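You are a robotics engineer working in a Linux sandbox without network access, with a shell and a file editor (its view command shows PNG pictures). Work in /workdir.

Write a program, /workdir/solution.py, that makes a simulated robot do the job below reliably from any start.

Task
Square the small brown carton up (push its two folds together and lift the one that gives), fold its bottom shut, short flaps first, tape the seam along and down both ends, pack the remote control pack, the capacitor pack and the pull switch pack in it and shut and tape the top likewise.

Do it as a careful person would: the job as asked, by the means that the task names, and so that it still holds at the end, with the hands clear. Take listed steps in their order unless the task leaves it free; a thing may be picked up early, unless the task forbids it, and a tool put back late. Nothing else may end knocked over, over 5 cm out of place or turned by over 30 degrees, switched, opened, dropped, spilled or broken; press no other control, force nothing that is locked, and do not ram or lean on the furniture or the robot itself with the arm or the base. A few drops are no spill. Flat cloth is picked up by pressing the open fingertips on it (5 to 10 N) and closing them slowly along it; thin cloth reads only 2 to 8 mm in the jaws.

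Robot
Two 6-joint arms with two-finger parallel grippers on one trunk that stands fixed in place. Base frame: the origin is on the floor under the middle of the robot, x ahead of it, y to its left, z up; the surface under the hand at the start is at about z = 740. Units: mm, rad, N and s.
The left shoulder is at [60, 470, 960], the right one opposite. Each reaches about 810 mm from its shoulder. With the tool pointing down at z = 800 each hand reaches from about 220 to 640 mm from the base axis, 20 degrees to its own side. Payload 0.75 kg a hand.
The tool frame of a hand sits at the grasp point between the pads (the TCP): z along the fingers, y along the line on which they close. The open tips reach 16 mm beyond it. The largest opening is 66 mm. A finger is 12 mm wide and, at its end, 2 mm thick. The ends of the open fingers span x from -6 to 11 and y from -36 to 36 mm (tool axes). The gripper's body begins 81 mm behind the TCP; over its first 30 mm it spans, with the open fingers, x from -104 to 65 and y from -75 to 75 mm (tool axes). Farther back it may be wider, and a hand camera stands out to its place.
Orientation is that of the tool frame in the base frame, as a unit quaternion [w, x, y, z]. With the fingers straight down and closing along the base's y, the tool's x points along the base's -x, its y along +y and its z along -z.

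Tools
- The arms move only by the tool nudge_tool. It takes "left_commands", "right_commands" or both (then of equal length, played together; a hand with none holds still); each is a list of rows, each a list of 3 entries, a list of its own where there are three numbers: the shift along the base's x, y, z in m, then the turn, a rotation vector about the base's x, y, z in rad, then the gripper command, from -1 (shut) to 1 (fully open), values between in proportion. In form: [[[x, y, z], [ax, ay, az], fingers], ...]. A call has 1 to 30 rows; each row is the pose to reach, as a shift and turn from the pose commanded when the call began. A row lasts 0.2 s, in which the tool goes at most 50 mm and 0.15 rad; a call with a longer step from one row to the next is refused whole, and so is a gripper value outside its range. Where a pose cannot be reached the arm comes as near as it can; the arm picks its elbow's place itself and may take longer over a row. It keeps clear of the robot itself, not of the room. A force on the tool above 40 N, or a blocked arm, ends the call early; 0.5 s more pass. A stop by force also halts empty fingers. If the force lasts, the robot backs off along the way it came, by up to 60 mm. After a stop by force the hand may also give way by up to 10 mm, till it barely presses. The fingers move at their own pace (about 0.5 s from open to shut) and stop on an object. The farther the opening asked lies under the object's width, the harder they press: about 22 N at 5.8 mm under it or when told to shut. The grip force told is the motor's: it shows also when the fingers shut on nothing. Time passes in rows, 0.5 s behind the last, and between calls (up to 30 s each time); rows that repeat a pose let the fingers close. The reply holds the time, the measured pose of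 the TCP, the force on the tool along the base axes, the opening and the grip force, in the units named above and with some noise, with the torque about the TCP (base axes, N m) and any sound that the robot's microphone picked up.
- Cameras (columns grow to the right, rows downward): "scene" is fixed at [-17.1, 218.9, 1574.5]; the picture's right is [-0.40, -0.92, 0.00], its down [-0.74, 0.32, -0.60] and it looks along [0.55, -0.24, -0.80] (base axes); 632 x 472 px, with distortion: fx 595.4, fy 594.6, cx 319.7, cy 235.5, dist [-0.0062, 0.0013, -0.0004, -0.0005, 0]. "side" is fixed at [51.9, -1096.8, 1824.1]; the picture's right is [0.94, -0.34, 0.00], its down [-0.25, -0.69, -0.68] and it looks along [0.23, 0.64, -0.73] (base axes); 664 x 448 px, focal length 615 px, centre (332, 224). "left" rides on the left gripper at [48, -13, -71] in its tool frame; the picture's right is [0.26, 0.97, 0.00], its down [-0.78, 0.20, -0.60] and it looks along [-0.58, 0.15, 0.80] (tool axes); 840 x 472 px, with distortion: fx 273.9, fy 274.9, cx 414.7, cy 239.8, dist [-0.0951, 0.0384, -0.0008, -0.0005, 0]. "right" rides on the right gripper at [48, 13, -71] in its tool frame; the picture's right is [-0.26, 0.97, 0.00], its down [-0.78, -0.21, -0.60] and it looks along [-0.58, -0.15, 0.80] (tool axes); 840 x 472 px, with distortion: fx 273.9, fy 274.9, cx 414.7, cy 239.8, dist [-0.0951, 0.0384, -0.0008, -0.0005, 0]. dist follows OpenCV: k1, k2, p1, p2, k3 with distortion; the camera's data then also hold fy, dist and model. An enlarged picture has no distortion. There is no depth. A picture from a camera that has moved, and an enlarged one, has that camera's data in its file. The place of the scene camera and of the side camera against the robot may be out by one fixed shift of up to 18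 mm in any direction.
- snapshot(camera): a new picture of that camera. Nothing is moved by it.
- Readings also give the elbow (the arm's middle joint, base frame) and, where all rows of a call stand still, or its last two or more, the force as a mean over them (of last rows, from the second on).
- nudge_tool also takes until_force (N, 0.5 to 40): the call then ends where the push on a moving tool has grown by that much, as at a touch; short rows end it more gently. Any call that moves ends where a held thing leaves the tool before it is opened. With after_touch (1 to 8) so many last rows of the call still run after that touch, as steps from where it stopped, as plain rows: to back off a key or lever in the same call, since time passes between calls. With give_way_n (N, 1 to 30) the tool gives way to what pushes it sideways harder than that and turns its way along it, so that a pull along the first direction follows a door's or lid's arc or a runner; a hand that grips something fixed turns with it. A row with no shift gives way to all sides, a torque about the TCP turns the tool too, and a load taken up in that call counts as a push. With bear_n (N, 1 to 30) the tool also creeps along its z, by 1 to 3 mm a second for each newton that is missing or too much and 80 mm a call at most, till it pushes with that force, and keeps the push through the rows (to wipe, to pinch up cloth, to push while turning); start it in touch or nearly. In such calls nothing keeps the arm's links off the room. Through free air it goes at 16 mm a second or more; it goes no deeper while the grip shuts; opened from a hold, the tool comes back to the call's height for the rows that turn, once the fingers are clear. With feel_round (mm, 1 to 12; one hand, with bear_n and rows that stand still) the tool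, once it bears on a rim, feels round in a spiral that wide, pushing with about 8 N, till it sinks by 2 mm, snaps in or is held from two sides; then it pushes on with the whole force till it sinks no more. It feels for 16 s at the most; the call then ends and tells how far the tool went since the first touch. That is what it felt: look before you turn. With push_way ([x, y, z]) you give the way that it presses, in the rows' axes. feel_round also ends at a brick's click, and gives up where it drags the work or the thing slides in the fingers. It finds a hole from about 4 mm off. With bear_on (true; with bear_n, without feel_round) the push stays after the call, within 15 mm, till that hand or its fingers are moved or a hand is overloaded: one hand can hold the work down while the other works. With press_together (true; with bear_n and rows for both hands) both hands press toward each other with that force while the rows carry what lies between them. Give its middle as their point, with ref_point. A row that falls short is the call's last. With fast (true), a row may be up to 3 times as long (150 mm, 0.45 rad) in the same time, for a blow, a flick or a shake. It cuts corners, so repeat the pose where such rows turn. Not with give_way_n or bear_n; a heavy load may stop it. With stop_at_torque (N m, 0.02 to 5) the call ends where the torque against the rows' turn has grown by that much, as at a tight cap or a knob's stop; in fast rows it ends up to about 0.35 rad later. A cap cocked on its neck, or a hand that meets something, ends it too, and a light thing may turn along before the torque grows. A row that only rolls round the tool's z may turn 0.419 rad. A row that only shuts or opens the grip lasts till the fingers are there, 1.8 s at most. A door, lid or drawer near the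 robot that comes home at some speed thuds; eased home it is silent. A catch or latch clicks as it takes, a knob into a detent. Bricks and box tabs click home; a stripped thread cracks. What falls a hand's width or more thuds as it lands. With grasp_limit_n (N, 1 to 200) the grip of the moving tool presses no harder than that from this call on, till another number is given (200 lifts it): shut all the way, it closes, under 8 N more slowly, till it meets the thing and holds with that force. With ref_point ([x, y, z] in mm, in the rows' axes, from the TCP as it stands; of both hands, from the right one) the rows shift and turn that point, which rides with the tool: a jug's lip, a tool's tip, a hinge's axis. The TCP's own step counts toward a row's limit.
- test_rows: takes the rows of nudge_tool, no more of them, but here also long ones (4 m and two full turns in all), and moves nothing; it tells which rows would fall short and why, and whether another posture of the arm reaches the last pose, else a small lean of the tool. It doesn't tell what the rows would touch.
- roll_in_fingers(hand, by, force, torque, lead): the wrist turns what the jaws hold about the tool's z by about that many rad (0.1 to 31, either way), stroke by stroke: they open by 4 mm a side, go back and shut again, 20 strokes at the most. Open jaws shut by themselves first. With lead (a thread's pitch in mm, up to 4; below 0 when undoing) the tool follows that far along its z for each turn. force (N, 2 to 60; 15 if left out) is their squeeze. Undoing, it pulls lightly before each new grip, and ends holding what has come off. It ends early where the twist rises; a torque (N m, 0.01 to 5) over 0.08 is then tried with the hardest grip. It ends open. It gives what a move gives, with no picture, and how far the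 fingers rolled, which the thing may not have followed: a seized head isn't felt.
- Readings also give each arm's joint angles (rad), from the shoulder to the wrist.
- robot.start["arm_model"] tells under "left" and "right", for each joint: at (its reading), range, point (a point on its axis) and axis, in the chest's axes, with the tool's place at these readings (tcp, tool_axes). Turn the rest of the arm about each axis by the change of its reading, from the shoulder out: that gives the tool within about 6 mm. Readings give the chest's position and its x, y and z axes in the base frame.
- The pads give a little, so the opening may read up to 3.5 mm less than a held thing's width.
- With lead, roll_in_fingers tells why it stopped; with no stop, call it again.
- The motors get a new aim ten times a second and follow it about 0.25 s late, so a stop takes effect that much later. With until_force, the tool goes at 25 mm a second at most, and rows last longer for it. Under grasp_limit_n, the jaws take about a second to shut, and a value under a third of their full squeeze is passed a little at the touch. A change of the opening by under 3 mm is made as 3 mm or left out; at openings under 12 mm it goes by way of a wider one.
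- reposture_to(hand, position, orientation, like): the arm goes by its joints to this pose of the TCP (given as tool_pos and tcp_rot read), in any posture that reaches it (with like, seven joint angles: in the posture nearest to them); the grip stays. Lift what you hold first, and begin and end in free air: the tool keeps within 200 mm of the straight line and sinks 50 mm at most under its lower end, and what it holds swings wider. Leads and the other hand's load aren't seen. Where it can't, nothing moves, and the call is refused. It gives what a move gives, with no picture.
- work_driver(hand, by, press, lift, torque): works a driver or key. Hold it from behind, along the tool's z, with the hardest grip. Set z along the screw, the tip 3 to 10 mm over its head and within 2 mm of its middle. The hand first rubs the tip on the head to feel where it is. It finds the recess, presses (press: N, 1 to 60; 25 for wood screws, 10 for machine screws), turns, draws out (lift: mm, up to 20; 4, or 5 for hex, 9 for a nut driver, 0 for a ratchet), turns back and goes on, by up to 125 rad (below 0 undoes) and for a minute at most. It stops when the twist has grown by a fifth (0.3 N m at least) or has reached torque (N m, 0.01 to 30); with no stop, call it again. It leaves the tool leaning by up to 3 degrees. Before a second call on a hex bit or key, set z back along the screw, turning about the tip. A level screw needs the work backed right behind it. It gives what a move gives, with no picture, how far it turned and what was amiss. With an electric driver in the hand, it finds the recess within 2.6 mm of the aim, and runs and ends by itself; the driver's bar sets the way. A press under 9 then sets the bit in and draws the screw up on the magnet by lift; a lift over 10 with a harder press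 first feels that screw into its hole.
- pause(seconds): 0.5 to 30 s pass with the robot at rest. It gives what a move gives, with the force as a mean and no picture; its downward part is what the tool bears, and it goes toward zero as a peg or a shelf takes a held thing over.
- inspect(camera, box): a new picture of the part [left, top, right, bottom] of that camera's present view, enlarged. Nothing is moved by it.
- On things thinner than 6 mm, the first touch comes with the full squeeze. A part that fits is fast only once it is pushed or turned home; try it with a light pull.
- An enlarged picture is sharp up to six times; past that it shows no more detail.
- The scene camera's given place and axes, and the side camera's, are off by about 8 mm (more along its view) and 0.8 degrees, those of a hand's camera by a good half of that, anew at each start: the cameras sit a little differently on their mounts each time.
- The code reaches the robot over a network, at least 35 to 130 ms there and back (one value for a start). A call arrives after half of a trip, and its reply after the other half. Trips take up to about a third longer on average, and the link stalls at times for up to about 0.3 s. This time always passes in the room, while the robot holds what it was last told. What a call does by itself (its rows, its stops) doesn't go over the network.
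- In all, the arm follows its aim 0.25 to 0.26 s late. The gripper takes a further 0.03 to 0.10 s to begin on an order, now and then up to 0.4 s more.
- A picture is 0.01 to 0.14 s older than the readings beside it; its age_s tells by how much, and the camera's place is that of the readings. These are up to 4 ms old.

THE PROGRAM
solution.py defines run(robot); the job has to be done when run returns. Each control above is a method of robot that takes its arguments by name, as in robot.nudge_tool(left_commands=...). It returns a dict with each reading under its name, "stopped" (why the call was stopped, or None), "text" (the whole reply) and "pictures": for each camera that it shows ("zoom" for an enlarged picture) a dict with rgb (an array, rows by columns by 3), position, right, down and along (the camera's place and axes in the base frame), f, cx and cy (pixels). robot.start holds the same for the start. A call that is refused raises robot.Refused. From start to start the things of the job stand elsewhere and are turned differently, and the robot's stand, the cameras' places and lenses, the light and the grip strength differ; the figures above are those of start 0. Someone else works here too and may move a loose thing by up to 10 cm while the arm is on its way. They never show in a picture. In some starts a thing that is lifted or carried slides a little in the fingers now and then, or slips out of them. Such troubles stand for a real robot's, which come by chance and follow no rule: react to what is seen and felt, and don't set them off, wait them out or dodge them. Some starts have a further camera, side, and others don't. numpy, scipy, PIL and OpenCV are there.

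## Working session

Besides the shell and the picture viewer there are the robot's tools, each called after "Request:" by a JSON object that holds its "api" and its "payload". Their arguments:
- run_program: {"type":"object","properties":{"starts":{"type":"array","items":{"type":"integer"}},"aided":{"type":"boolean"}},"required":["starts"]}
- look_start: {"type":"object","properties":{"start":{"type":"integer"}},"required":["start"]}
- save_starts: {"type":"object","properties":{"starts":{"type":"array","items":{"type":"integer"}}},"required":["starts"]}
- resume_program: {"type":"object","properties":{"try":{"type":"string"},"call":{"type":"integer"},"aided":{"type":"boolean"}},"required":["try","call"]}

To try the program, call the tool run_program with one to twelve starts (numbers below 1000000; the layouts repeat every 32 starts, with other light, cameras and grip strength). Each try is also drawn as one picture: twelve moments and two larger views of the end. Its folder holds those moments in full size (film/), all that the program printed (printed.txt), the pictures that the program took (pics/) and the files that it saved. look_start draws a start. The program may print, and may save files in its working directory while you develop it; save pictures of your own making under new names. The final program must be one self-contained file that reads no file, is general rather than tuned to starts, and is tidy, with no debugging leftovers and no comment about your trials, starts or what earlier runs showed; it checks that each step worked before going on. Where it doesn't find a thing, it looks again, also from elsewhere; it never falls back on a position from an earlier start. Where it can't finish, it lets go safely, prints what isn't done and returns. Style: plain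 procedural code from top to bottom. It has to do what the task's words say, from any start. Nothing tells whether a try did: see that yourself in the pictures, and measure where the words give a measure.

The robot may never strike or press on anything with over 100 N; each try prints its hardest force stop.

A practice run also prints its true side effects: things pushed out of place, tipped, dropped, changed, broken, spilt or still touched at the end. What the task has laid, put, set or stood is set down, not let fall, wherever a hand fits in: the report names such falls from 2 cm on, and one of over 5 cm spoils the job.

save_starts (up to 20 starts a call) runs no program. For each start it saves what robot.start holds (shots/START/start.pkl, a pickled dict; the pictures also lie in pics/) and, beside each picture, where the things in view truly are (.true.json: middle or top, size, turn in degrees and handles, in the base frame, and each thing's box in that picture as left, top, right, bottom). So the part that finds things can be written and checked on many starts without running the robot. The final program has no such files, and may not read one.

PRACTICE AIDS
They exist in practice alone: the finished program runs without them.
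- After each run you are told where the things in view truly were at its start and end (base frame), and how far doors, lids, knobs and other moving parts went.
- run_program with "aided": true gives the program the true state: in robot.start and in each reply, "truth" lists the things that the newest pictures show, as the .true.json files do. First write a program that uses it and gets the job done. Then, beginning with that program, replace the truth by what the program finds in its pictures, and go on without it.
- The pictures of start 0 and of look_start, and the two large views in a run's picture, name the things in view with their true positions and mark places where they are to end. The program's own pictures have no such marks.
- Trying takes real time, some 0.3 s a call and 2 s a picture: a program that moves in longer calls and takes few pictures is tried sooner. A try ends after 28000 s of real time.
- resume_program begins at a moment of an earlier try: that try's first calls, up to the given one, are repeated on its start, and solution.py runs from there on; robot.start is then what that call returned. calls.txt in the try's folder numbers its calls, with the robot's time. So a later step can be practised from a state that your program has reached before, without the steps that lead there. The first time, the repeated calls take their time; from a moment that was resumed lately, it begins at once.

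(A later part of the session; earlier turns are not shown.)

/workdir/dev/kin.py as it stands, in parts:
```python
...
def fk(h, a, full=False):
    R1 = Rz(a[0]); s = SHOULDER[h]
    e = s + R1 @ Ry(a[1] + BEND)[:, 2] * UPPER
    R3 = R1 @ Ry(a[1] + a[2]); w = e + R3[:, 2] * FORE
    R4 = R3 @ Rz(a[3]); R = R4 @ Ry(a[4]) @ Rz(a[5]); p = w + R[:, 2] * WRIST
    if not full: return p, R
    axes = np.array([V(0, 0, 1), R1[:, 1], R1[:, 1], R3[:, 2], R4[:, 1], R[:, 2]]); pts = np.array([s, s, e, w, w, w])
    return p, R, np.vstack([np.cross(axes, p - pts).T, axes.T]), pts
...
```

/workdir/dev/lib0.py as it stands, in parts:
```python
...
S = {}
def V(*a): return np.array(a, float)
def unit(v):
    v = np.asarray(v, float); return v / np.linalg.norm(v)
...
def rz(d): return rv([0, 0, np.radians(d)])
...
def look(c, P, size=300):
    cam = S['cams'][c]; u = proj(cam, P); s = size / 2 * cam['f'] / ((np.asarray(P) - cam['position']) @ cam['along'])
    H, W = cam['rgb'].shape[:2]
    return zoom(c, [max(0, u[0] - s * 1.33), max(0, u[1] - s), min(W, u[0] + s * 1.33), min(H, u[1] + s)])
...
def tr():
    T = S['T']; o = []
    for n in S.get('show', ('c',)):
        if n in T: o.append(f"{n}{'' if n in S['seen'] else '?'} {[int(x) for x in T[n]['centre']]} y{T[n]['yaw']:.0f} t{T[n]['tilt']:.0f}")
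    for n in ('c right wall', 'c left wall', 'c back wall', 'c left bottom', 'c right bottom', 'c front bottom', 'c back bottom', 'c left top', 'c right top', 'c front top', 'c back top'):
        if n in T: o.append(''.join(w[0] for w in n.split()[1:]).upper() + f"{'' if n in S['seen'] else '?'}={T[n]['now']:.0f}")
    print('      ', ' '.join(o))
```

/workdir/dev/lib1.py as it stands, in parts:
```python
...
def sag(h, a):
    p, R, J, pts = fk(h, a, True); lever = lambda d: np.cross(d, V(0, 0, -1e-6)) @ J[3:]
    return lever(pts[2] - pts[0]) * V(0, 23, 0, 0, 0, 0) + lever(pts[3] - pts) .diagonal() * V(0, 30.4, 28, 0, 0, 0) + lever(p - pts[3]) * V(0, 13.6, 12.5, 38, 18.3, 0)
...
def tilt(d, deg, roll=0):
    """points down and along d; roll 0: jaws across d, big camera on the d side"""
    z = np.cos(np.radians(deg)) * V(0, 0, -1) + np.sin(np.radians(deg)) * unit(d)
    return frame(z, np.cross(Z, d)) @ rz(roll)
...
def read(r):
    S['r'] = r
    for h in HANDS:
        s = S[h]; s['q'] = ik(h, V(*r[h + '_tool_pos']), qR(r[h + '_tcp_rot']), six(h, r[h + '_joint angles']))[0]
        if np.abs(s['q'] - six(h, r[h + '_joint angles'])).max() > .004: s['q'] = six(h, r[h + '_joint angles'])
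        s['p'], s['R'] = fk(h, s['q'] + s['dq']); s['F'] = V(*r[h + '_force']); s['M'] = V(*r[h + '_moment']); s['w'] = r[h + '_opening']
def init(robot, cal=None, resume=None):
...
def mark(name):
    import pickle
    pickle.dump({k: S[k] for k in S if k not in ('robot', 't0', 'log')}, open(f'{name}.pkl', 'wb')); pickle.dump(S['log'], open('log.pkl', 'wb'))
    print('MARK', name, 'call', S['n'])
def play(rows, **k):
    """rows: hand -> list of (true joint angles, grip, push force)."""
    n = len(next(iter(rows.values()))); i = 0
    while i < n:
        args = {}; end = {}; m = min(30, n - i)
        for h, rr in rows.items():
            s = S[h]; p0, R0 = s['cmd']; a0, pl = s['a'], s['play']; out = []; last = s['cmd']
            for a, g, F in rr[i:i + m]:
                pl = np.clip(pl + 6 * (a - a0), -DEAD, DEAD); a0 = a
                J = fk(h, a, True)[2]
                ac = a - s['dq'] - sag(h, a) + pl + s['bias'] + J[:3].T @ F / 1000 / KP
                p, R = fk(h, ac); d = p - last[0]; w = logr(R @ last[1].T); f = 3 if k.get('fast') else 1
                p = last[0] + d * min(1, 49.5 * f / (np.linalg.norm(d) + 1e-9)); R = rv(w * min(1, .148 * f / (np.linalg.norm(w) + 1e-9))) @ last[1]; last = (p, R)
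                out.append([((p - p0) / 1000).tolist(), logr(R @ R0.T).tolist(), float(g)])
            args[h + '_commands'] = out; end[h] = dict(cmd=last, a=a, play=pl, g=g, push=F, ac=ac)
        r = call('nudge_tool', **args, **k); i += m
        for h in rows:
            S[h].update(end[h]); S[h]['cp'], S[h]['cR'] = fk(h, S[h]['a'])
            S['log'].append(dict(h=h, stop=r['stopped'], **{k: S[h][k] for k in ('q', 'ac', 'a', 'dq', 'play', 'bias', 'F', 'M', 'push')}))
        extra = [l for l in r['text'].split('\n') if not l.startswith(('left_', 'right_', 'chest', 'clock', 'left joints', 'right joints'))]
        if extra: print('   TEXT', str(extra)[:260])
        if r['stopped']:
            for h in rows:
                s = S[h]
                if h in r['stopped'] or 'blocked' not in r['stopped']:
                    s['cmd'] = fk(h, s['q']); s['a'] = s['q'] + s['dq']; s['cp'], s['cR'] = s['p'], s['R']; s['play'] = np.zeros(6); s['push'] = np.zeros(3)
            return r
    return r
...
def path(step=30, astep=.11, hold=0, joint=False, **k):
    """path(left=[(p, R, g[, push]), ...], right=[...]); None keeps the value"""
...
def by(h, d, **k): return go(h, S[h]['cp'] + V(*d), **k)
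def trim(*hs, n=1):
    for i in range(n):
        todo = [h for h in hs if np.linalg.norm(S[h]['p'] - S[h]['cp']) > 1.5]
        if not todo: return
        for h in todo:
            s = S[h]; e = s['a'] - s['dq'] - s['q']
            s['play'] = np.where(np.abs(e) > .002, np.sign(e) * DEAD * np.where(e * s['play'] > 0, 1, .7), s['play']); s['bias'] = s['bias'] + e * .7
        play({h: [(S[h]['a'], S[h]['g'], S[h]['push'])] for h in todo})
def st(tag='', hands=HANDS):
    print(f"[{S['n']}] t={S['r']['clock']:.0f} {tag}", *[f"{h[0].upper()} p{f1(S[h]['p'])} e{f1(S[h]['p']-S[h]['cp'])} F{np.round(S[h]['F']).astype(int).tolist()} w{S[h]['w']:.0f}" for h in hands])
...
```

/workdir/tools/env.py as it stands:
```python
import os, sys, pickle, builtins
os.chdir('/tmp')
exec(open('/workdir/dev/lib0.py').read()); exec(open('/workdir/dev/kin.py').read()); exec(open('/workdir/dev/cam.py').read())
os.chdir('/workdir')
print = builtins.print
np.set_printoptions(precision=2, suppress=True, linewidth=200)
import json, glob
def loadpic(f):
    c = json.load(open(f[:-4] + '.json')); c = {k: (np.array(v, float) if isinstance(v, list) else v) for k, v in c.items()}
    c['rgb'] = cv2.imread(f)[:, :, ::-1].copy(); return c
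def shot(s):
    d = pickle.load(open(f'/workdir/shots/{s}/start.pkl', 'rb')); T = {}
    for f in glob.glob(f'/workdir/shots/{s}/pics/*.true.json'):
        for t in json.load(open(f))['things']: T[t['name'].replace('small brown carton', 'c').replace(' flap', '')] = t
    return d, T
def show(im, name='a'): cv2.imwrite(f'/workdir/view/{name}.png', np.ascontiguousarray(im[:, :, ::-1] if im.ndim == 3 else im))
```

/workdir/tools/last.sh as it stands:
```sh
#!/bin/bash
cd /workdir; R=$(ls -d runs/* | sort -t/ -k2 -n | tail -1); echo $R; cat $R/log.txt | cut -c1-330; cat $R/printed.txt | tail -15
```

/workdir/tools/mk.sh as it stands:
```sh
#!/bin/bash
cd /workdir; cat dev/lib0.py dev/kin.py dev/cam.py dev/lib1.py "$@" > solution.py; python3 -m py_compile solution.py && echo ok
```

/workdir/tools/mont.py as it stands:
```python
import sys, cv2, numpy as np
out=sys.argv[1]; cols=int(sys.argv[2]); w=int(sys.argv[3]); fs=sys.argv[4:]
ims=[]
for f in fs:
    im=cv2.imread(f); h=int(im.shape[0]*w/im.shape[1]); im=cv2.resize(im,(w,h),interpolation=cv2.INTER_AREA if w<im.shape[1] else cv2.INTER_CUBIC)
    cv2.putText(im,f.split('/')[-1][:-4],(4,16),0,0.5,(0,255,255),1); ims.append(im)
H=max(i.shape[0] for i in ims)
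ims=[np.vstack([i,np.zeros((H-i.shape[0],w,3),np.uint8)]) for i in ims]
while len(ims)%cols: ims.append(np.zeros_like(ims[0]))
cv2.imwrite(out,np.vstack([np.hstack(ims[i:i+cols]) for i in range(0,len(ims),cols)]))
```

```bash
cd /workdir
sed -i "s/if not l.startswith(('left_', 'right_', 'chest', 'clock', 'left joints', 'right joints'))\]/if not l.startswith(('left_', 'right_', 'chest', 'clock', 'left joints', 'right joints', 'stops so far'))]/" dev/lib1.py
cat > dev/e9.py <<'E'
sind = lambda d: np.sin(np.radians(d)); cosd = lambda d: np.cos(np.radians(d))
FRONT = V(-5.5, 0, 16)
def corner(h): return S[h]['p'] + S[h]['R'] @ FRONT
def run(robot):
    init(robot, 24); T = S['T']
    c = V(*T['c']['centre']); u = rz(T['c']['yaw']) @ X; c[2] = 740
    A = c - u*110; C = c + u*260
    def L(P, t, F):
        R = tilt(u, t); return (P + Z*11*sind(t) - R @ FRONT, R, -1, F)
    def Rr(P, F):
        R = tilt(-u, 8); return (P - R @ FRONT, R, -1, F)
    O = Z*0
    path(left=[L(A-u*8+Z*60,19,O)], right=[Rr(C+u*10+Z*60,O)], joint=True)
    path(left=[L(A-u*8+Z*10,19,O), L(A-u*8+Z*2.5,19,O)], right=[Rr(C+u*10+Z*12,O), Rr(C+u*10+Z*4,O)]); trim('right'); st('down')
    path(left=[L(A+Z*2,19,u*2), L(A+Z*2,19,u*16)], right=[Rr(C+Z*4,-u*2), Rr(C+Z*4,-u*16)], step=4, hold=1); st(); tr()
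    def pose(th, rho, F, t):
        B = C - u*150*cosd(min(th-rho, 85)); a = B - u*220*cosd(rho) + Z*220*sind(rho); cc = B + 150*(u*cosd(th-rho) + Z*sind(th-rho))
        d = unit(cc-a); dz = min(8, th/6)
        return L(a + Z*2.5 - u*3*sind(th-rho), t, u*F*(d@u) + Z*F*d[2]*(rho>0)), Rr(cc - Z*dz + u*3*sind(th-rho), -d*F)
    def step(th, rho, F, t):
        l, r = pose(th, rho, F, t); path(left=[l], right=[r], step=10)
        D = np.linalg.norm(corner('left')-corner('right'))
        st((th, rho, round(D))); tr()
    for th, F in ((10,16),(20,15),(32,13),(45,10),(58,8),(72,7),(85,6)): step(th, 0, F, 19+max(0,th-45)*.8)
    look('scene', c+Z*60+u*120, 450); mark('a')
    for top in (20, 35, 50):
        for rho in np.arange(5, top+1, 15): step(85+rho, rho, 6, 51)
        if top == 50: look('scene', c+Z*60+u*120, 450)
        l, r = pose(85+top/2, top/2, 3, 51); l2, r2 = pose(85, 0, 0, 51); path(left=[l, l2], right=[r, r2], step=10); st('back'); tr()
        if top > 20:
            by('right', u*60, step=10); st('off'); tr()
            path(left=[l2], right=[r2], step=10)
    mark('b')
E
tools/mk.sh dev/e9.py
```

```text
ok
```

Request:
{"api": "run_program", "payload": {"starts": [24], "aided": true}}

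```text
start 24: the program ran to its end; ended at 53 s after 31 calls; force stops 1, the hardest at 44 N; side effects: spares carton left is still touched; picture: runs/017_start24/film.png
truly, at the start (base frame, mm): small brown carton middle [378.0, 115.0, 742.0], turned -90.0 degrees; remote control pack middle [573.0, -40.0, 755.0], turned -91.0 degrees; small brown carton inside top [333.0, 115.0, 818.0], turned -90.0 degrees; capacitor pack middle [573.0, -215.0, 759.0], turned -88.0 degrees; pull switch pack middle [483.0, -225.0, 757.0], turned -91.0 degrees; small brown carton left bottom flap middle [293.0, 150.0, 748.0], turned to 0.0 degrees (shut 90.0, open 0.0); small brown carton left wall middle [378.0, 150.0, 748.0], turned to 2.0 degrees (shut 90.0, open 0.0); small brown carton front bottom flap middle [289.0, 115.0, 742.0], turned to 0.0 degrees (shut 90.0, open 0.0); small brown carton back bottom flap middle [289.0, -35.0, 751.0], turned to 0.0 degrees (shut 90.0, open 0.0); small brown carton right bottom flap middle [293.0, -70.0, 744.0], turned to -0.0 degrees (shut 90.0, open 0.0); small brown carton back wall middle [378.0, -35.0, 751.0], turned to 178.0 degrees (shut 90.0, open 0.0); small brown carton left top flap middle [463.0, 150.0, 748.0], turned to 0.0 degrees (shut 90.0, open 0.0); small brown carton right wall middle [378.0, -70.0, 744.0], turned to 2.0 degrees (shut 90.0, open 0.0); small brown carton front top flap middle [467.0, 115.0, 742.0], turned to 0.0 degrees (shut 90.0, open 0.0); small brown carton back top flap middle [467.0, -35.0, 751.0], turned to 0.0 degrees (shut 90.0, open 0.0); small brown carton right top flap middle [463.0, -70.0, 744.0], turned to -0.0 degrees (shut 90.0, open 0.0)
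truly, at the end (base frame, mm): small brown carton middle [405.0, 76.0, 742.0], turned -89.0 degrees; remote control pack middle [573.0, -40.0, 755.0], turned -91.0 degrees; small brown carton inside top [361.0, 76.0, 818.0], turned -89.0 degrees; capacitor pack middle [573.0, -215.0, 759.0], turned -88.0 degrees; pull switch pack middle [484.0, -228.0, 757.0], turned -91.0 degrees; small brown carton left wall middle [405.0, 111.0, 748.0], turned to 2.0 degrees (shut 90.0, open 0.0); small brown carton left bottom flap middle [320.0, 110.0, 748.0], turned to -0.0 degrees (shut 90.0, open 0.0); small brown carton front bottom flap middle [316.0, 75.0, 742.0], turned to 0.4 degrees (shut 90.0, open 0.0); small brown carton left top flap middle [490.0, 112.0, 748.0], turned to 0.1 degrees (shut 90.0, open 0.0); small brown carton front top flap middle [494.0, 77.0, 742.0], turned to 0.2 degrees (shut 90.0, open 0.0); small brown carton right wall middle [407.0, -109.0, 744.0], turned to 2.0 degrees (shut 90.0, open 0.0); small brown carton back wall middle [407.0, -74.0, 751.0], turned to 178.0 degrees (shut 90.0, open 0.0); small brown carton right bottom flap middle [322.0, -110.0, 745.0], turned to 0.4 degrees (shut 90.0, open 0.0); small brown carton back bottom flap middle [318.0, -75.0, 751.0], turned to 0.0 degrees (shut 90.0, open 0.0); small brown carton right top flap middle [492.0, -108.0, 744.0], turned to 0.1 degrees (shut 90.0, open 0.0); small brown carton back top flap middle [496.0, -73.0, 751.0], turned to 0.3 degrees (shut 90.0, open 0.0)
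truly, parts that move: small brown carton left bottom flap turns from 90 (shut) to 0 (open) degrees: 0 at the start, 0 to 0 on the way, -0 at the end; small brown carton left wall turns from 90 (shut) to 0 (open) degrees: 2 at the start, 2 to 2.1 on the way, 2 at the end; small brown carton front bottom flap turns from 90 (shut) to 0 (open) degrees: 0 at the start, 0 to 0.4 on the way, 0.4 at the end; small brown carton back bottom flap turns from 90 (shut) to 0 (open) degrees: 0 at the start, 0 to 0 on the way, 0 at the end; small brown carton right bottom flap turns from 90 (shut) to 0 (open) degrees: -0 at the start, -0 to 0.4 on the way, 0.4 at the end; small brown carton back wall turns from 90 (shut) to 0 (open) degrees: 178 at the start, 178 to 178 on the way, 178 at the end; small brown carton left top flap turns from 90 (shut) to 0 (open) degrees: 0 at the start, 0 to 0.2 on the way, 0.1 at the end; small brown carton right wall turns from 90 (shut) to 0 (open) degrees: 2 at the start, 2 to 2 on the way, 2 at the end
```

```bash
cd /workdir; tools/last.sh | sed 's/ LW=.*//'
```

```text
runs/017_start24
[5] t=8 down L p[376.3, 244.9, 758.1] e[-1.7, 1.5, -1.4] F[-2, 1, 2] w0 R p[377.7, -162.5, 758.0] e[-0.3, 0.2, -1.1] F[-3, -3, 1] w0
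[6] t=10  L p[381.4, 229.3, 763.0] e[3.4, -6.1, 4.1] F[-6, 17, 8] w0 R p[385.6, -146.3, 762.7] e[7.6, 6.4, 3.6] F[-1, -19, 4] w0
       c [380, 120, 742] y-90 t0 RW=2
[7] t=11 (10, 0, 356) L p[381.8, 229.0, 763.2] e[3.8, -4.7, 3.8] F[-5, 18, 9] w0 R p[384.4, -145.8, 778.5] e[6.4, 7.4, -1.0] F[0, -14, -4] w0
       c [380, 120, 746] y-90 t2 RW=2
[8] t=12 (20, 0, 336) L p[380.1, 214.8, 767.0] e[2.1, -12.6, 7.6] F[-2, 9, 8] w0 R p[381.2, -138.8, 803.7] e[3.2, 14.9, 0.7] F[-1, -9, -5] w0
       c [379, 125, 753] y-90 t6 RW=2
[9] t=14 (32, 0, 330) L p[383.8, 205.7, 769.3] e[5.8, -8.5, 9.9] F[-7, 13, 14] w0 R p[377.2, -138.2, 828.5] e[-0.8, 16.0, -0.7] F[0, -6, -4] w0
       c [383, 123, 761] y-90 t10 RW=2
[10] t=15 (45, 0, 330) L p[391.9, 192.6, 770.7] e[13.9, -1.0, 11.3] F[-6, 15, 20] w0 R p[378.1, -146.5, 850.6] e[0.1, 8.3, -3.0] F[0, -7, -5] w0
       c [391, 111, 767] y-89 t14 RW=2
[11] t=16 (58, 0, 329) L p[396.2, 179.2, 771.7] e[18.2, 9.5, 12.6] F[-2, 19, 22] w0 R p[382.3, -156.7, 870.8] e[4.3, -1.5, -3.4] F[0, -12, -3] w0
       c [394, 95, 773] y-91 t17 RW=2
   TEXT ['stopped in row 4 (left hand): the force on the tool passed its limit at 44 N (the readings are from after the stop); the commanded pose is now the measured one']
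[12] t=18 (72, 0, 330) L p[406.5, 158.9, 772.1] e[0.0, 0.0, 0.0] F[-1, 1, 0] w0 R p[394.4, -175.2, 887.6] e[0.0, 0.0, 0.0] F[0, 0, 0] w0
       c [405, 76, 742] y-89 t0 RW=2
[13] t=20 (85, 0, 246) L p[378.7, 96.0, 770.4] e[0.7, -11.0, 13.5] F[-3, 3, 4] w0 R p[375.5, -140.2, 904.2] e[-2.5, 15.4, 7.7] F[0, 0, -3] w0
       c [405, 76, 742] y-89 t0 RW=2
MARK a call 14
[15] t=21 (np.int64(90), np.int64(5), 232) L p[376.4, 92.9, 791.8] e[-1.6, -13.2, 15.7] F[5, -3, -5] w0 R p[375.5, -139.2, 905.5] e[-2.5, 16.4, 9.0] F[0, 0, -3] w0
       c [405, 76, 742] y-89 t0 RW=2
[16] t=23 (np.int64(105), np.int64(20), 201) L p[377.6, 80.9, 845.9] e[-0.4, -12.8, 13.8] F[0, 0, -4] w0 R p[375.0, -138.3, 906.2] e[-3.0, 17.4, 9.7] F[0, -1, -3] w0
       c [405, 76, 742] y-89 t0 RW=2
[17] t=26 back L p[382.8, 103.0, 766.4] e[4.8, -4.0, 9.6] F[-3, 2, 4] w0 R p[382.6, -147.8, 907.3] e[4.6, 7.8, 10.7] F[3, 3, -3] w0
       c [405, 76, 742] y-89 t0 RW=2
[18] t=26 (np.int64(90), np.int64(5), 234) L p[377.7, 93.4, 790.5] e[-0.3, -12.7, 14.5] F[4, -3, -5] w0 R p[377.0, -138.7, 908.1] e[-1.0, 17.0, 11.6] F[4, 3, 0] w0
       c [405, 76, 742] y-89 t0 RW=2
[19] t=28 (np.int64(105), np.int64(20), 200) L p[379.0, 80.2, 846.9] e[1.0, -13.4, 14.8] F[0, 0, -4] w0 R p[375.6, -137.1, 908.5] e[-2.4, 18.5, 12.0] F[2, 2, -1] w0
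       c [405, 76, 742] y-89 t0 RW=2
[20] t=30 (np.int64(120), np.int64(35), 168) L p[376.5, 56.0, 896.0] e[-1.5, -11.1, 13.0] F[0, 0, -4] w0 R p[375.4, -136.7, 909.0] e[-2.6, 18.9, 12.5] F[2, 0, -2] w0
       c [405, 76, 742] y-89 t0 RW=2
[21] t=34 back L p[383.6, 103.0, 766.4] e[5.6, -3.9, 9.6] F[-3, 1, 6] w0 R p[381.9, -149.2, 908.5] e[3.9, 6.5, 12.0] F[1, 0, -2] w0
       c [405, 76, 742] y-89 t0 RW=2
[22] t=36 off L p[384.4, 103.0, 766.4] e[6.4, -4.0, 9.5] F[-2, 2, 5] w0 R p[381.5, -211.4, 903.2] e[3.5, 4.3, 6.7] F[5, 4, -1] w0
       c [405, 76, 742] y-89 t0 RW=2
[24] t=38 (np.int64(90), np.int64(5), 235) L p[378.0, 93.9, 789.7] e[0.0, -12.2, 13.7] F[4, -3, -5] w0 R p[375.9, -141.6, 903.0] e[-2.1, 14.0, 6.5] F[-3, -4, 0] w0
       c [405, 76, 742] y-89 t0 RW=2
[25] t=40 (np.int64(105), np.int64(20), 202) L p[377.4, 81.1, 845.2] e[-0.6, -12.6, 13.1] F[0, 0, -4] w0 R p[374.5, -138.8, 903.7] e[-3.5, 16.8, 7.2] F[-1, -1, 0] w0
       c [405, 76, 742] y-89 t0 RW=2
[26] t=42 (np.int64(120), np.int64(35), 169) L p[376.3, 55.0, 895.2] e[-1.7, -12.2, 12.1] F[0, -1, -4] w0 R p[374.8, -138.4, 904.0] e[-3.2, 17.2, 7.5] F[-3, -2, -1] w0
       c [405, 76, 742] y-89 t0 RW=2
[27] t=44 (np.int64(135), np.int64(50), 139) L p[372.9, 19.6, 936.3] e[-5.1, -8.8, 10.9] F[0, 1, -4] w0 R p[375.3, -137.5, 904.6] e[-2.7, 18.1, 8.1] F[-3, -3, -1] w0
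       c [405, 76, 742] y-89 t0 RW=2
[29] t=49 back L p[383.7, 102.5, 766.5] e[5.7, -4.5, 9.7] F[-4, 2, 5] w0 R p[381.4, -148.9, 904.3] e[3.4, 6.8, 7.8] F[2, 2, 0] w0
       c [405, 76, 742] y-89 t0 RW=2
[30] t=51 off L p[384.2, 102.2, 766.5] e[6.2, -4.8, 9.7] F[-3, 2, 4] w0 R p[383.3, -212.5, 903.5] e[5.3, 3.1, 7.0] F[6, 4, 0] w0
       c [405, 76, 742] y-89 t0 RW=2
MARK b call 31
```

```bash
cd /workdir; python3 - <<'E'
exec(open('/workdir/tools/env.py').read()); exec(open('/workdir/dev/lib1.py').read().split('KP =')[0])
l=[]
for f in ('010_start24','011_start24','014_start24','017_start24'): l+=[x for x in pickle.load(open(f'runs/{f}/log.pkl','rb')) if not x['stop']][:(9 if f[:3]=='017' else 22 if f[:3]=='014' else 99)]
E=np.array([(x['q']-x['ac']-sag(x['h'],x['q']))*1000 for x in l]); P=np.array([x['play'] for x in l])/V(.002, .014, .009, .006, .008, .003)
Tq=np.array([fk(x['h'],x['q'],True)[2][:3].T@x['F']/1000+fk(x['h'],x['q'],True)[2][3:].T@x['M'] for x in l])
for j in range(6):
    A=np.column_stack([Tq[:,j],P[:,j]]); c=np.linalg.lstsq(A,E[:,j],rcond=1e-4)[0]; print(j+1,'KP %.0f'%(1000/c[0]),np.round(c,2),'res %.1f'%np.std(E[:,j]-A@c),'raw %.1f'%E[:,j].std(), 'tq sd %.2f'%Tq[:,j].std())
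for x,e,t in list(zip(l,E,Tq))[8:40:2]: print(x['h'][0], np.round(e), np.round(t,1), np.round(x['F']), np.round(x['M'],2))
E
```

```text
1 KP 77 [12.95 -3.58] res 6.4 raw 54.5 tq sd 3.96
2 KP 291 [  3.44 -11.59] res 4.0 raw 19.7 tq sd 3.17
3 KP 292 [ 3.42 -2.77] res 3.9 raw 14.2 tq sd 3.44
4 KP 71 [14.12 -0.85] res 5.8 raw 20.9 tq sd 1.47
5 KP 164 [ 6.1 -1.5] res 5.9 raw 12.1 tq sd 1.86
6 KP 11 [91.61 -4.35] res 9.4 raw 26.5 tq sd 0.25
l [  4. -23.   7.   2.   4. -13.] [ 0.4 -4.   0.4  0.3  0.7 -0.1] [-5.  4. 15.] [1.04 0.14 0.01]
l [ 16. -24.   8.  -5.   2.  -7.] [ 0.6 -3.7  1.   0.5  0.7 -0.1] [-6.  6. 15.] [1.1  0.16 0.05]
l [  8. -20.   1.   5.  -2. -11.] [ 0.1 -3.1  0.8  0.4  0.7 -0.1] [-5.  4. 12.] [0.93 0.   0.08]
l [ 26. -19.   3.  10.  -3.  -3.] [ 1.5 -3.2  0.9  0.7  0.1 -0. ] [-4.  8. 13.] [ 1.03  0.01 -0.02]
l [ 40. -19.   7.  13. -14.   9.] [ 3.8 -4.   0.6  1.1 -0.9  0.1] [-2. 14. 15.] [ 1.44  0.07 -0.17]
l [ 59. -19.   9.  14. -14.  14.] [ 4.4 -2.9  2.1  1.5 -0.9  0.1] [-4. 17. 14.] [ 1.25  0.   -0.18]
l [ 78. -17.  11.  16. -18.  10.] [ 5.8 -2.8  2.   1.5 -1.6  0.1] [-2. 20. 13.] [ 1.19 -0.06 -0.08]
r [-83.  35.  27. -44.  25. -62.] [-7.   5.2  7.6 -2.8  3.  -0.5] [  0. -24.  -4.] [-0.09  0.17  0.58]
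r [-86.  33.  27. -41.  23. -49.] [-7.2  5.3  8.1 -3.   3.1 -0.4] [ -1. -25.  -4.] [-0.14 -0.1   0.4 ]
l [ 21. -26.  -1.  -9.  13. -24.] [ 1.6 -6.4 -0.4 -0.2  2.  -0.3] [-4.  9. 22.] [-0.05  0.75 -0.21]
r [-30.  16.  21.  -9.  -5. -11.] [-1.9  2.3  2.3 -0.8  0.6 -0.1] [ 1. -6. -4.] [ 0.05 -0.11  0.08]
r [-48. -20.  21. -21.   4. -26.] [-2.5  0.7  3.8 -1.3  2.5 -0.3] [ -5. -13.   1.] [-0.09 -0.13  0.24]
r [ 1. 14. -8. -2.  2.  3.] [ 0.2  0.1 -2.   0.1 -1.5 -0. ] [ 5.  6. -1.] [-0.03 -0.02  0.04]
r [  9. -13. -11.  -4.  10.  18.] [ 0.3 -1.1 -0.9  0.2 -0.1  0. ] [0. 1. 3.] [-0.09  0.12 -0.01]
r [  4. -14. -11.  -4.  11.   8.] [-0.2 -1.2 -1.1 -0.  -0.3 -0. ] [2. 1. 2.] [-0.09  0.06  0.02]
r [  5. -11.  -9.  -4.   7.   8.] [-0.  -1.2 -1.1 -0.  -0.2 -0. ] [1. 1. 2.] [-0.13  0.07  0.03]
```

```bash
cd /workdir; sed -i 's/^KP = .*/KP = V(80, 280, 270, 70, 140, 10)/' dev/lib1.py
python3 - <<'E'
s=open('dev/e9.py').read()
a=s.index("    path(left=[L(A-u*8+Z*10"); b=s.index("    def pose")
s=s[:a]+"""    path(left=[L(A-u*6+Z*10,19,O), L(A-u*6-Z*2,19,O)], right=[Rr(C+u*10+Z*12,O), Rr(C+u*10+Z*4,O)], step=8); trim('right'); st('down')
    A = A - u*6; C = C - u*6; A[2] = corner('left')[2] - 11*sind(19); print(A)
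    path(left=[L(A-Z*2,19,O), L(A-Z*2,19,u*16)], right=[Rr(C+Z*4,-u*2), Rr(C+Z*4,-u*16)], step=4, hold=1); st(); tr()
"""+s[b:]
s=s.replace("return L(a + Z*2.5 - u*3*sind(th-rho)","return L(a + Z*np.interp(th,[20,45],[-1.5,3]) - u*3*sind(th-rho)")
s=s.replace("        B = C - u*150*cosd(min(th-rho, 85));","        B = C - u*150*(cosd(min(th-rho, 85)) + np.interp(th,[0,32,85],[0,.152,0]) if th>32 else 1);")
s=s.replace("st((th, rho, round(D))); tr()","st((int(th), int(rho), round(D))); tr()\n        if th > 15 and T['c right wall']['now'] < 4: raise SystemExit")
open('dev/e9.py','w').write(s)
E
tools/mk.sh dev/e9.py
```

```text
ok
```

Request:
{"api": "run_program", "payload": {"starts": [24], "aided": true}}

```text
start 24: the program ran to its end; ended at 14 s after 8 calls; force stops 0; side effects: none; picture: runs/018_start24/film.png
truly, at the start (base frame, mm): small brown carton middle [378.0, 115.0, 742.0], turned -90.0 degrees; remote control pack middle [573.0, -40.0, 755.0], turned -91.0 degrees; small brown carton inside top [333.0, 115.0, 818.0], turned -90.0 degrees; capacitor pack middle [573.0, -215.0, 759.0], turned -88.0 degrees; pull switch pack middle [483.0, -225.0, 757.0], turned -91.0 degrees; small brown carton left bottom flap middle [293.0, 150.0, 748.0], turned to 0.0 degrees (shut 90.0, open 0.0); small brown carton left wall middle [378.0, 150.0, 748.0], turned to 2.0 degrees (shut 90.0, open 0.0); small brown carton front bottom flap middle [289.0, 115.0, 742.0], turned to 0.0 degrees (shut 90.0, open 0.0); small brown carton back bottom flap middle [289.0, -35.0, 751.0], turned to 0.0 degrees (shut 90.0, open 0.0); small brown carton right bottom flap middle [293.0, -70.0, 744.0], turned to -0.0 degrees (shut 90.0, open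 0.0); small brown carton back wall middle [378.0, -35.0, 751.0], turned to 178.0 degrees (shut 90.0, open 0.0); small brown carton left top flap middle [463.0, 150.0, 748.0], turned to 0.0 degrees (shut 90.0, open 0.0); small brown carton right wall middle [378.0, -70.0, 744.0], turned to 2.0 degrees (shut 90.0, open 0.0); small brown carton front top flap middle [467.0, 115.0, 742.0], turned to 0.0 degrees (shut 90.0, open 0.0); small brown carton back top flap middle [467.0, -35.0, 751.0], turned to 0.0 degrees (shut 90.0, open 0.0); small brown carton right top flap middle [463.0, -70.0, 744.0], turned to -0.0 degrees (shut 90.0, open 0.0)
truly, at the end (base frame, mm): small brown carton middle [371.0, 102.0, 742.0], turned -87.0 degrees; remote control pack middle [573.0, -40.0, 755.0], turned -91.0 degrees; small brown carton inside top [326.0, 99.0, 818.0], turned -87.0 degrees; capacitor pack middle [573.0, -215.0, 759.0], turned -88.0 degrees; pull switch pack middle [483.0, -225.0, 757.0], turned -91.0 degrees; small brown carton right wall middle [380.0, -83.0, 744.0], turned to 2.0 degrees (shut 90.0, open 0.0); small brown carton left wall middle [369.0, 137.0, 748.0], turned to 2.0 degrees (shut 90.0, open 0.0); small brown carton back wall middle [378.0, -48.0, 751.0], turned to 178.0 degrees (shut 90.0, open 0.0); small brown carton right bottom flap middle [295.0, -87.0, 744.0], turned to 0.0 degrees (shut 90.0, open 0.0); small brown carton back bottom flap middle [290.0, -52.0, 751.0], turned to 0.0 degrees (shut 90.0, open 0.0); small brown carton left top flap middle [454.0, 141.0, 748.0], turned to 0.0 degrees (shut 90.0, open 0.0); small brown carton left bottom flap middle [284.0, 133.0, 748.0], turned to 0.0 degrees (shut 90.0, open 0.0); small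 brown carton right top flap middle [465.0, -79.0, 744.0], turned to -0.0 degrees (shut 90.0, open 0.0); small brown carton back top flap middle [467.0, -44.0, 751.0], turned to 0.0 degrees (shut 90.0, open 0.0); small brown carton front top flap middle [460.0, 106.0, 742.0], turned to 0.1 degrees (shut 90.0, open 0.0); small brown carton front bottom flap middle [282.0, 97.0, 742.0], turned to 0.0 degrees (shut 90.0, open 0.0)
truly, parts that move: small brown carton left bottom flap turns from 90 (shut) to 0 (open) degrees: 0 at the start, 0 to 0 on the way, 0 at the end; small brown carton left wall turns from 90 (shut) to 0 (open) degrees: 2 at the start, 2 to 2 on the way, 2 at the end; small brown carton front bottom flap turns from 90 (shut) to 0 (open) degrees: 0 at the start, 0 to 0 on the way, 0 at the end; small brown carton back bottom flap turns from 90 (shut) to 0 (open) degrees: 0 at the start, 0 to 0 on the way, 0 at the end; small brown carton right bottom flap turns from 90 (shut) to 0 (open) degrees: -0 at the start, -0 to -0 on the way, 0 at the end; small brown carton back wall turns from 90 (shut) to 0 (open) degrees: 178 at the start, 178 to 178 on the way, 178 at the end; small brown carton left top flap turns from 90 (shut) to 0 (open) degrees: 0 at the start, 0 to 0 on the way, 0 at the end; small brown carton right wall turns from 90 (shut) to 0 (open) degrees: 2 at the start, 2 to 2 on the way, 2 at the end
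```

```bash
cd /workdir; tools/last.sh | sed 's/ LW=.*//'
```

```text
runs/018_start24
[5] t=9 down L p[377.0, 242.0, 757.3] e[-1.0, 0.6, 2.3] F[-8, 6, 13] w0 R p[379.5, -161.3, 758.9] e[1.5, 1.3, -0.2] F[-4, -3, 2] w0
[378.        231.        740.3169888]
[6] t=11  L p[377.7, 241.7, 757.0] e[-0.3, 0.3, 1.7] F[-8, 19, 8] w0 R p[377.7, -141.3, 762.1] e[-0.3, 5.3, 3.0] F[-6, -20, 6] w0
       c [378, 124, 742] y-90 t0 RW=2
[7] t=12 (10, 0, 316) L p[364.6, 219.9, 758.5] e[-13.4, -22.0, 3.1] F[-3, 2, -1] w0 R p[359.3, -113.6, 786.2] e[-18.7, 31.4, 6.7] F[0, 0, -3] w0
       c [371, 102, 742] y-87 t0 RW=2
[8] t=14 (20, 0, 318) L p[366.3, 221.6, 758.6] e[-11.7, -20.9, 3.2] F[0, -1, -1] w0 R p[362.4, -111.7, 806.5] e[-15.6, 27.0, 3.5] F[0, -1, -4] w0
       c [371, 102, 742] y-87 t0 RW=2
```

```bash
cd /workdir; python3 - <<'E'
s=open('dev/e9.py').read()
a=s.index("    def pose")
s=s[:a]+"""    mark('a'); look('side', corner('right'), 60)
    for k in range(5):
        by('right', Z*5, step=5); st(); tr(); look('side', corner('right'), 60)
"""
open('dev/e10.py','w').write(s)
E
tools/mk.sh dev/e10.py
```

```text
ok
```

Request:
{"api": "run_program", "payload": {"starts": [24], "aided": true}}

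```text
start 24: the program ran to its end; ended at 17 s after 17 calls; force stops 0; side effects: spares carton left is still touched; picture: runs/019_start24/film.png
truly, at the start (base frame, mm): small brown carton middle [378.0, 115.0, 742.0], turned -90.0 degrees; remote control pack middle [573.0, -40.0, 755.0], turned -91.0 degrees; small brown carton inside top [333.0, 115.0, 818.0], turned -90.0 degrees; capacitor pack middle [573.0, -215.0, 759.0], turned -88.0 degrees; pull switch pack middle [483.0, -225.0, 757.0], turned -91.0 degrees; small brown carton left bottom flap middle [293.0, 150.0, 748.0], turned to 0.0 degrees (shut 90.0, open 0.0); small brown carton left wall middle [378.0, 150.0, 748.0], turned to 2.0 degrees (shut 90.0, open 0.0); small brown carton front bottom flap middle [289.0, 115.0, 742.0], turned to 0.0 degrees (shut 90.0, open 0.0); small brown carton back bottom flap middle [289.0, -35.0, 751.0], turned to 0.0 degrees (shut 90.0, open 0.0); small brown carton right bottom flap middle [293.0, -70.0, 744.0], turned to -0.0 degrees (shut 90.0, open 0.0); small brown carton back wall middle [378.0, -35.0, 751.0], turned to 178.0 degrees (shut 90.0, open 0.0); small brown carton left top flap middle [463.0, 150.0, 748.0], turned to 0.0 degrees (shut 90.0, open 0.0); small brown carton right wall middle [378.0, -70.0, 744.0], turned to 2.0 degrees (shut 90.0, open 0.0); small brown carton front top flap middle [467.0, 115.0, 742.0], turned to 0.0 degrees (shut 90.0, open 0.0); small brown carton back top flap middle [467.0, -35.0, 751.0], turned to 0.0 degrees (shut 90.0, open 0.0); small brown carton right top flap middle [463.0, -70.0, 744.0], turned to -0.0 degrees (shut 90.0, open 0.0)
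truly, at the end (base frame, mm): small brown carton middle [373.0, 98.0, 742.0], turned -87.0 degrees; remote control pack middle [573.0, -40.0, 755.0], turned -91.0 degrees; small brown carton inside top [328.0, 95.0, 819.0], turned -87.0 degrees; capacitor pack middle [573.0, -215.0, 759.0], turned -88.0 degrees; pull switch pack middle [483.0, -225.0, 757.0], turned -91.0 degrees; small brown carton right wall middle [384.0, -87.0, 744.0], turned to 2.0 degrees (shut 90.0, open 0.0); small brown carton back wall middle [382.0, -52.0, 751.0], turned to 178.0 degrees (shut 90.0, open 0.0); small brown carton right bottom flap middle [299.0, -92.0, 744.0], turned to -0.0 degrees (shut 90.0, open 0.0); small brown carton left wall middle [370.0, 133.0, 748.0], turned to 2.0 degrees (shut 90.0, open 0.0); small brown carton back bottom flap middle [293.0, -57.0, 751.0], turned to 0.1 degrees (shut 90.0, open 0.0); small brown carton left top flap middle [455.0, 138.0, 748.0], turned to 0.0 degrees (shut 90.0, open 0.0); small brown carton left bottom flap middle [286.0, 128.0, 748.0], turned to 0.0 degrees (shut 90.0, open 0.0); small brown carton right top flap middle [469.0, -82.0, 744.0], turned to -0.0 degrees (shut 90.0, open 0.0); small brown carton back top flap middle [470.0, -46.0, 751.0], turned to 0.0 degrees (shut 90.0, open 0.0); small brown carton front top flap middle [461.0, 103.0, 742.0], turned to 0.1 degrees (shut 90.0, open 0.0); small brown carton front bottom flap middle [284.0, 93.0, 742.0], turned to -0.0 degrees (shut 90.0, open 0.0)
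truly, parts that move: small brown carton left bottom flap turns from 90 (shut) to 0 (open) degrees: 0 at the start, 0 to 0 on the way, 0 at the end; small brown carton left wall turns from 90 (shut) to 0 (open) degrees: 2 at the start, 2 to 2 on the way, 2 at the end; small brown carton front bottom flap turns from 90 (shut) to 0 (open) degrees: 0 at the start, 0 to 0 on the way, -0 at the end; small brown carton back bottom flap turns from 90 (shut) to 0 (open) degrees: 0 at the start, 0 to 0.1 on the way, 0.1 at the end; small brown carton right bottom flap turns from 90 (shut) to 0 (open) degrees: -0 at the start, -0 to -0 on the way, -0 at the end; small brown carton back wall turns from 90 (shut) to 0 (open) degrees: 178 at the start, 178 to 178 on the way, 178 at the end; small brown carton left top flap turns from 90 (shut) to 0 (open) degrees: 0 at the start, 0 to 0 on the way, 0 at the end; small brown carton right wall turns from 90 (shut) to 0 (open) degrees: 2 at the start, 2 to 2 on the way, 2 at the end
```

```bash
cd /workdir; tools/last.sh | sed 's/ LW=.*//'; python3 tools/mont.py view/a.png 3 450 runs/019_start24/pics/*zoom.png
```

```text
runs/019_start24
[5] t=10 down L p[375.6, 243.4, 757.2] e[-2.4, 2.0, 2.2] F[-10, 8, 16] w0 R p[378.4, -162.9, 758.5] e[0.4, -0.2, -0.6] F[-4, -3, 1] w0
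[378.         231.         740.20842747]
[6] t=11  L p[377.8, 242.2, 757.2] e[-0.2, 0.8, 2.0] F[-8, 20, 11] w0 R p[378.6, -140.7, 761.8] e[0.6, 6.0, 2.7] F[-5, -19, 5] w0
       c [379, 125, 742] y-91 t0 RW=2
MARK a call 6
[8] t=12  L p[378.8, 241.3, 757.6] e[0.8, -0.2, 2.4] F[-5, 17, 10] w0 R p[377.8, -141.5, 762.0] e[-0.2, 5.2, -2.1] F[1, -12, -4] w0
       c [379, 124, 742] y-91 t0 RW=2
[10] t=13  L p[379.0, 240.9, 757.6] e[1.0, -0.5, 2.4] F[-4, 17, 8] w0 R p[377.1, -141.5, 766.7] e[-0.9, 5.1, -2.4] F[0, -13, -4] w0
       c [379, 124, 743] y-91 t1 RW=2
[12] t=14  L p[365.3, 216.5, 758.8] e[-12.7, -24.9, 3.6] F[-3, 2, 2] w0 R p[359.8, -115.5, 780.2] e[-18.2, 31.2, 6.1] F[1, 0, -3] w0
       c [373, 98, 742] y-87 t0 RW=2
[14] t=16  L p[365.9, 216.2, 758.8] e[-12.1, -25.2, 3.6] F[-3, 2, 2] w0 R p[361.4, -114.9, 785.7] e[-16.6, 31.8, 6.6] F[-1, 0, -3] w0
       c [373, 98, 742] y-87 t0 RW=2
[16] t=16  L p[366.1, 216.2, 758.8] e[-11.9, -25.2, 3.6] F[-2, 2, 2] w0 R p[361.0, -114.9, 790.5] e[-17.0, 31.7, 6.4] F[0, 0, -4] w0
       c [373, 98, 742] y-87 t0 RW=2
```

View /workdir/view/a.png

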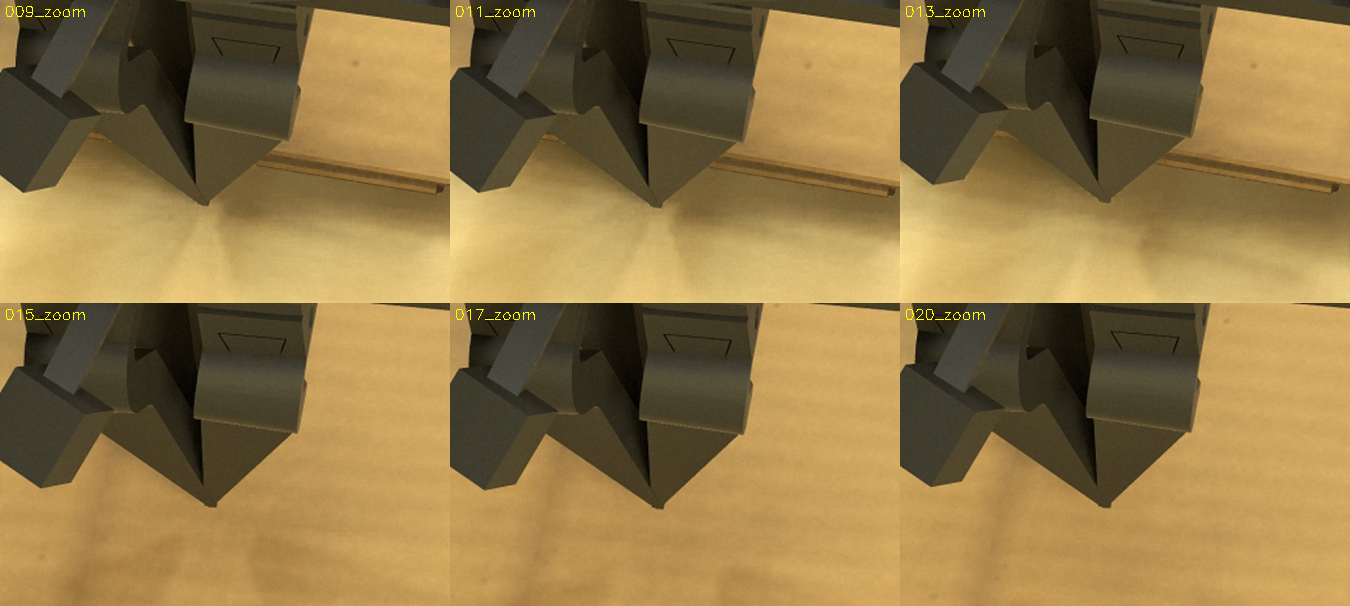

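```bash
cd /workdir; python3 - <<'E'
s=open('dev/e9.py').read()
s=s.replace("""    def Rr(P, F):
        R = tilt(-u, 8); return (P - R @ FRONT, R, -1, F)""","""    def Rr(P, F, t=17):
        R = tilt(-u, t); return (P - R @ FRONT, R, -1, F)""")
s=s.replace("Rr(cc - Z*dz + u*3*sind(th-rho), -d*F)","Rr(cc - Z*dz + u*3*sind(th-rho), -d*F, np.interp(th,[10,60],[17,4]))")
s=s.replace("dz = min(8, th/6)","dz = min(10, th/4)")
s=s.replace("for th, F in ((10,16),(20,15)","for th, F in ((6,17),(12,17),(20,15)")
open('dev/e9.py','w').write(s)
E
tools/mk.sh dev/e9.py
```

```text
ok
```

Request:
{"api": "run_program", "payload": {"starts": [24], "aided": true}}

```text
start 24: the program ran to its end; ended at 14 s after 9 calls; force stops 0; side effects: spares carton right is still touched; spares carton left is still touched; picture: runs/020_start24/film.png
truly, at the start (base frame, mm): small brown carton middle [378.0, 115.0, 742.0], turned -90.0 degrees; remote control pack middle [573.0, -40.0, 755.0], turned -91.0 degrees; small brown carton inside top [333.0, 115.0, 818.0], turned -90.0 degrees; capacitor pack middle [573.0, -215.0, 759.0], turned -88.0 degrees; pull switch pack middle [483.0, -225.0, 757.0], turned -91.0 degrees; small brown carton left bottom flap middle [293.0, 150.0, 748.0], turned to 0.0 degrees (shut 90.0, open 0.0); small brown carton left wall middle [378.0, 150.0, 748.0], turned to 2.0 degrees (shut 90.0, open 0.0); small brown carton front bottom flap middle [289.0, 115.0, 742.0], turned to 0.0 degrees (shut 90.0, open 0.0); small brown carton back bottom flap middle [289.0, -35.0, 751.0], turned to 0.0 degrees (shut 90.0, open 0.0); small brown carton right bottom flap middle [293.0, -70.0, 744.0], turned to -0.0 degrees (shut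 90.0, open 0.0); small brown carton back wall middle [378.0, -35.0, 751.0], turned to 178.0 degrees (shut 90.0, open 0.0); small brown carton left top flap middle [463.0, 150.0, 748.0], turned to 0.0 degrees (shut 90.0, open 0.0); small brown carton right wall middle [378.0, -70.0, 744.0], turned to 2.0 degrees (shut 90.0, open 0.0); small brown carton front top flap middle [467.0, 115.0, 742.0], turned to 0.0 degrees (shut 90.0, open 0.0); small brown carton back top flap middle [467.0, -35.0, 751.0], turned to 0.0 degrees (shut 90.0, open 0.0); small brown carton right top flap middle [463.0, -70.0, 744.0], turned to -0.0 degrees (shut 90.0, open 0.0)
truly, at the end (base frame, mm): small brown carton middle [380.0, 124.0, 754.0], turned -90.0 degrees; remote control pack middle [573.0, -40.0, 755.0], turned -91.0 degrees; small brown carton inside top [336.0, 133.0, 830.0], turned -90.0 degrees; capacitor pack middle [573.0, -215.0, 759.0], turned -88.0 degrees; pull switch pack middle [483.0, -225.0, 757.0], turned -91.0 degrees; small brown carton left wall middle [380.0, 160.0, 756.0], turned to 2.0 degrees (shut 90.0, open 0.0); small brown carton right wall middle [379.0, -60.0, 776.0], turned to 2.0 degrees (shut 90.0, open 0.0); small brown carton left bottom flap middle [295.0, 160.0, 757.0], turned to 0.0 degrees (shut 90.0, open 0.0); small brown carton back wall middle [379.0, -24.0, 779.0], turned to 178.0 degrees (shut 90.0, open 0.0); small brown carton right top flap middle [464.0, -60.0, 776.0], turned to -0.0 degrees (shut 90.0, open 0.0); small brown carton right bottom flap middle [294.0, -59.0, 776.0], turned to -0.0 degrees (shut 90.0, open 0.0); small brown carton left top flap middle [465.0, 159.0, 756.0], turned to 0.0 degrees (shut 90.0,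 open 0.0); red tape gun middle [418.0, 355.0, 769.0], turned 10.0 degrees; small brown carton front bottom flap middle [291.0, 125.0, 754.0], turned to 0.0 degrees (shut 90.0, open 0.0); small brown carton back top flap middle [468.0, -25.0, 779.0], turned to 0.0 degrees (shut 90.0, open 0.0); small brown carton back bottom flap middle [290.0, -23.0, 779.0], turned to 0.0 degrees (shut 90.0, open 0.0)
truly, parts that move: small brown carton left bottom flap turns from 90 (shut) to 0 (open) degrees: 0 at the start, 0 to 0 on the way, 0 at the end; small brown carton left wall turns from 90 (shut) to 0 (open) degrees: 2 at the start, 2 to 2 on the way, 2 at the end; small brown carton front bottom flap turns from 90 (shut) to 0 (open) degrees: 0 at the start, 0 to 0 on the way, 0 at the end; small brown carton back bottom flap turns from 90 (shut) to 0 (open) degrees: 0 at the start, 0 to 0 on the way, 0 at the end; small brown carton right bottom flap turns from 90 (shut) to 0 (open) degrees: -0 at the start, -0 to -0 on the way, -0 at the end; small brown carton back wall turns from 90 (shut) to 0 (open) degrees: 178 at the start, 178 to 178 on the way, 178 at the end; small brown carton left top flap turns from 90 (shut) to 0 (open) degrees: 0 at the start, 0 to 0 on the way, 0 at the end; small brown carton right wall turns from 90 (shut) to 0 (open) degrees: 2 at the start, 2 to 2 on the way, 2 at the end
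```

```bash
cd /workdir; tools/last.sh | sed 's/ LW=.*//'
```

```text
runs/020_start24
[5] t=9 down L p[376.5, 242.1, 757.1] e[-1.5, 0.7, 2.1] F[-7, 5, 11] w0 R p[376.9, -166.2, 758.4] e[-1.1, -1.3, 0.7] F[-13, -11, 15] w0
[378.         231.         740.13329094]
[6] t=11  L p[377.7, 241.4, 757.1] e[-0.3, -0.0, 2.0] F[-8, 21, 16] w0 R p[376.2, -143.2, 758.9] e[-1.8, 5.7, 1.3] F[-6, -20, 6] w0
       c [378, 124, 742] y-91 t0 RW=2
[7] t=12 (6, 0, 364) L p[378.3, 241.4, 757.0] e[0.3, -0.4, 1.6] F[-4, 17, 5] w0 R p[377.4, -143.1, 764.9] e[-0.6, 5.3, -3.0] F[0, -13, -5] w0
       c [379, 124, 744] y-91 t1 RW=2
[8] t=13 (12, 0, 364) L p[378.0, 241.0, 757.2] e[0.0, -1.1, 1.7] F[0, 15, 3] w0 R p[377.9, -142.5, 779.2] e[-0.1, 3.7, -2.7] F[0, -14, -4] w0
       c [379, 124, 748] y-91 t3 RW=2
[9] t=14 (20, 0, 364) L p[378.7, 241.2, 757.8] e[0.7, -1.3, 2.3] F[3, 12, 2] w0 R p[380.7, -140.5, 797.8] e[2.7, -0.2, -2.7] F[-1, -12, -4] w0
       c [380, 124, 754] y-90 t6 RW=2
```

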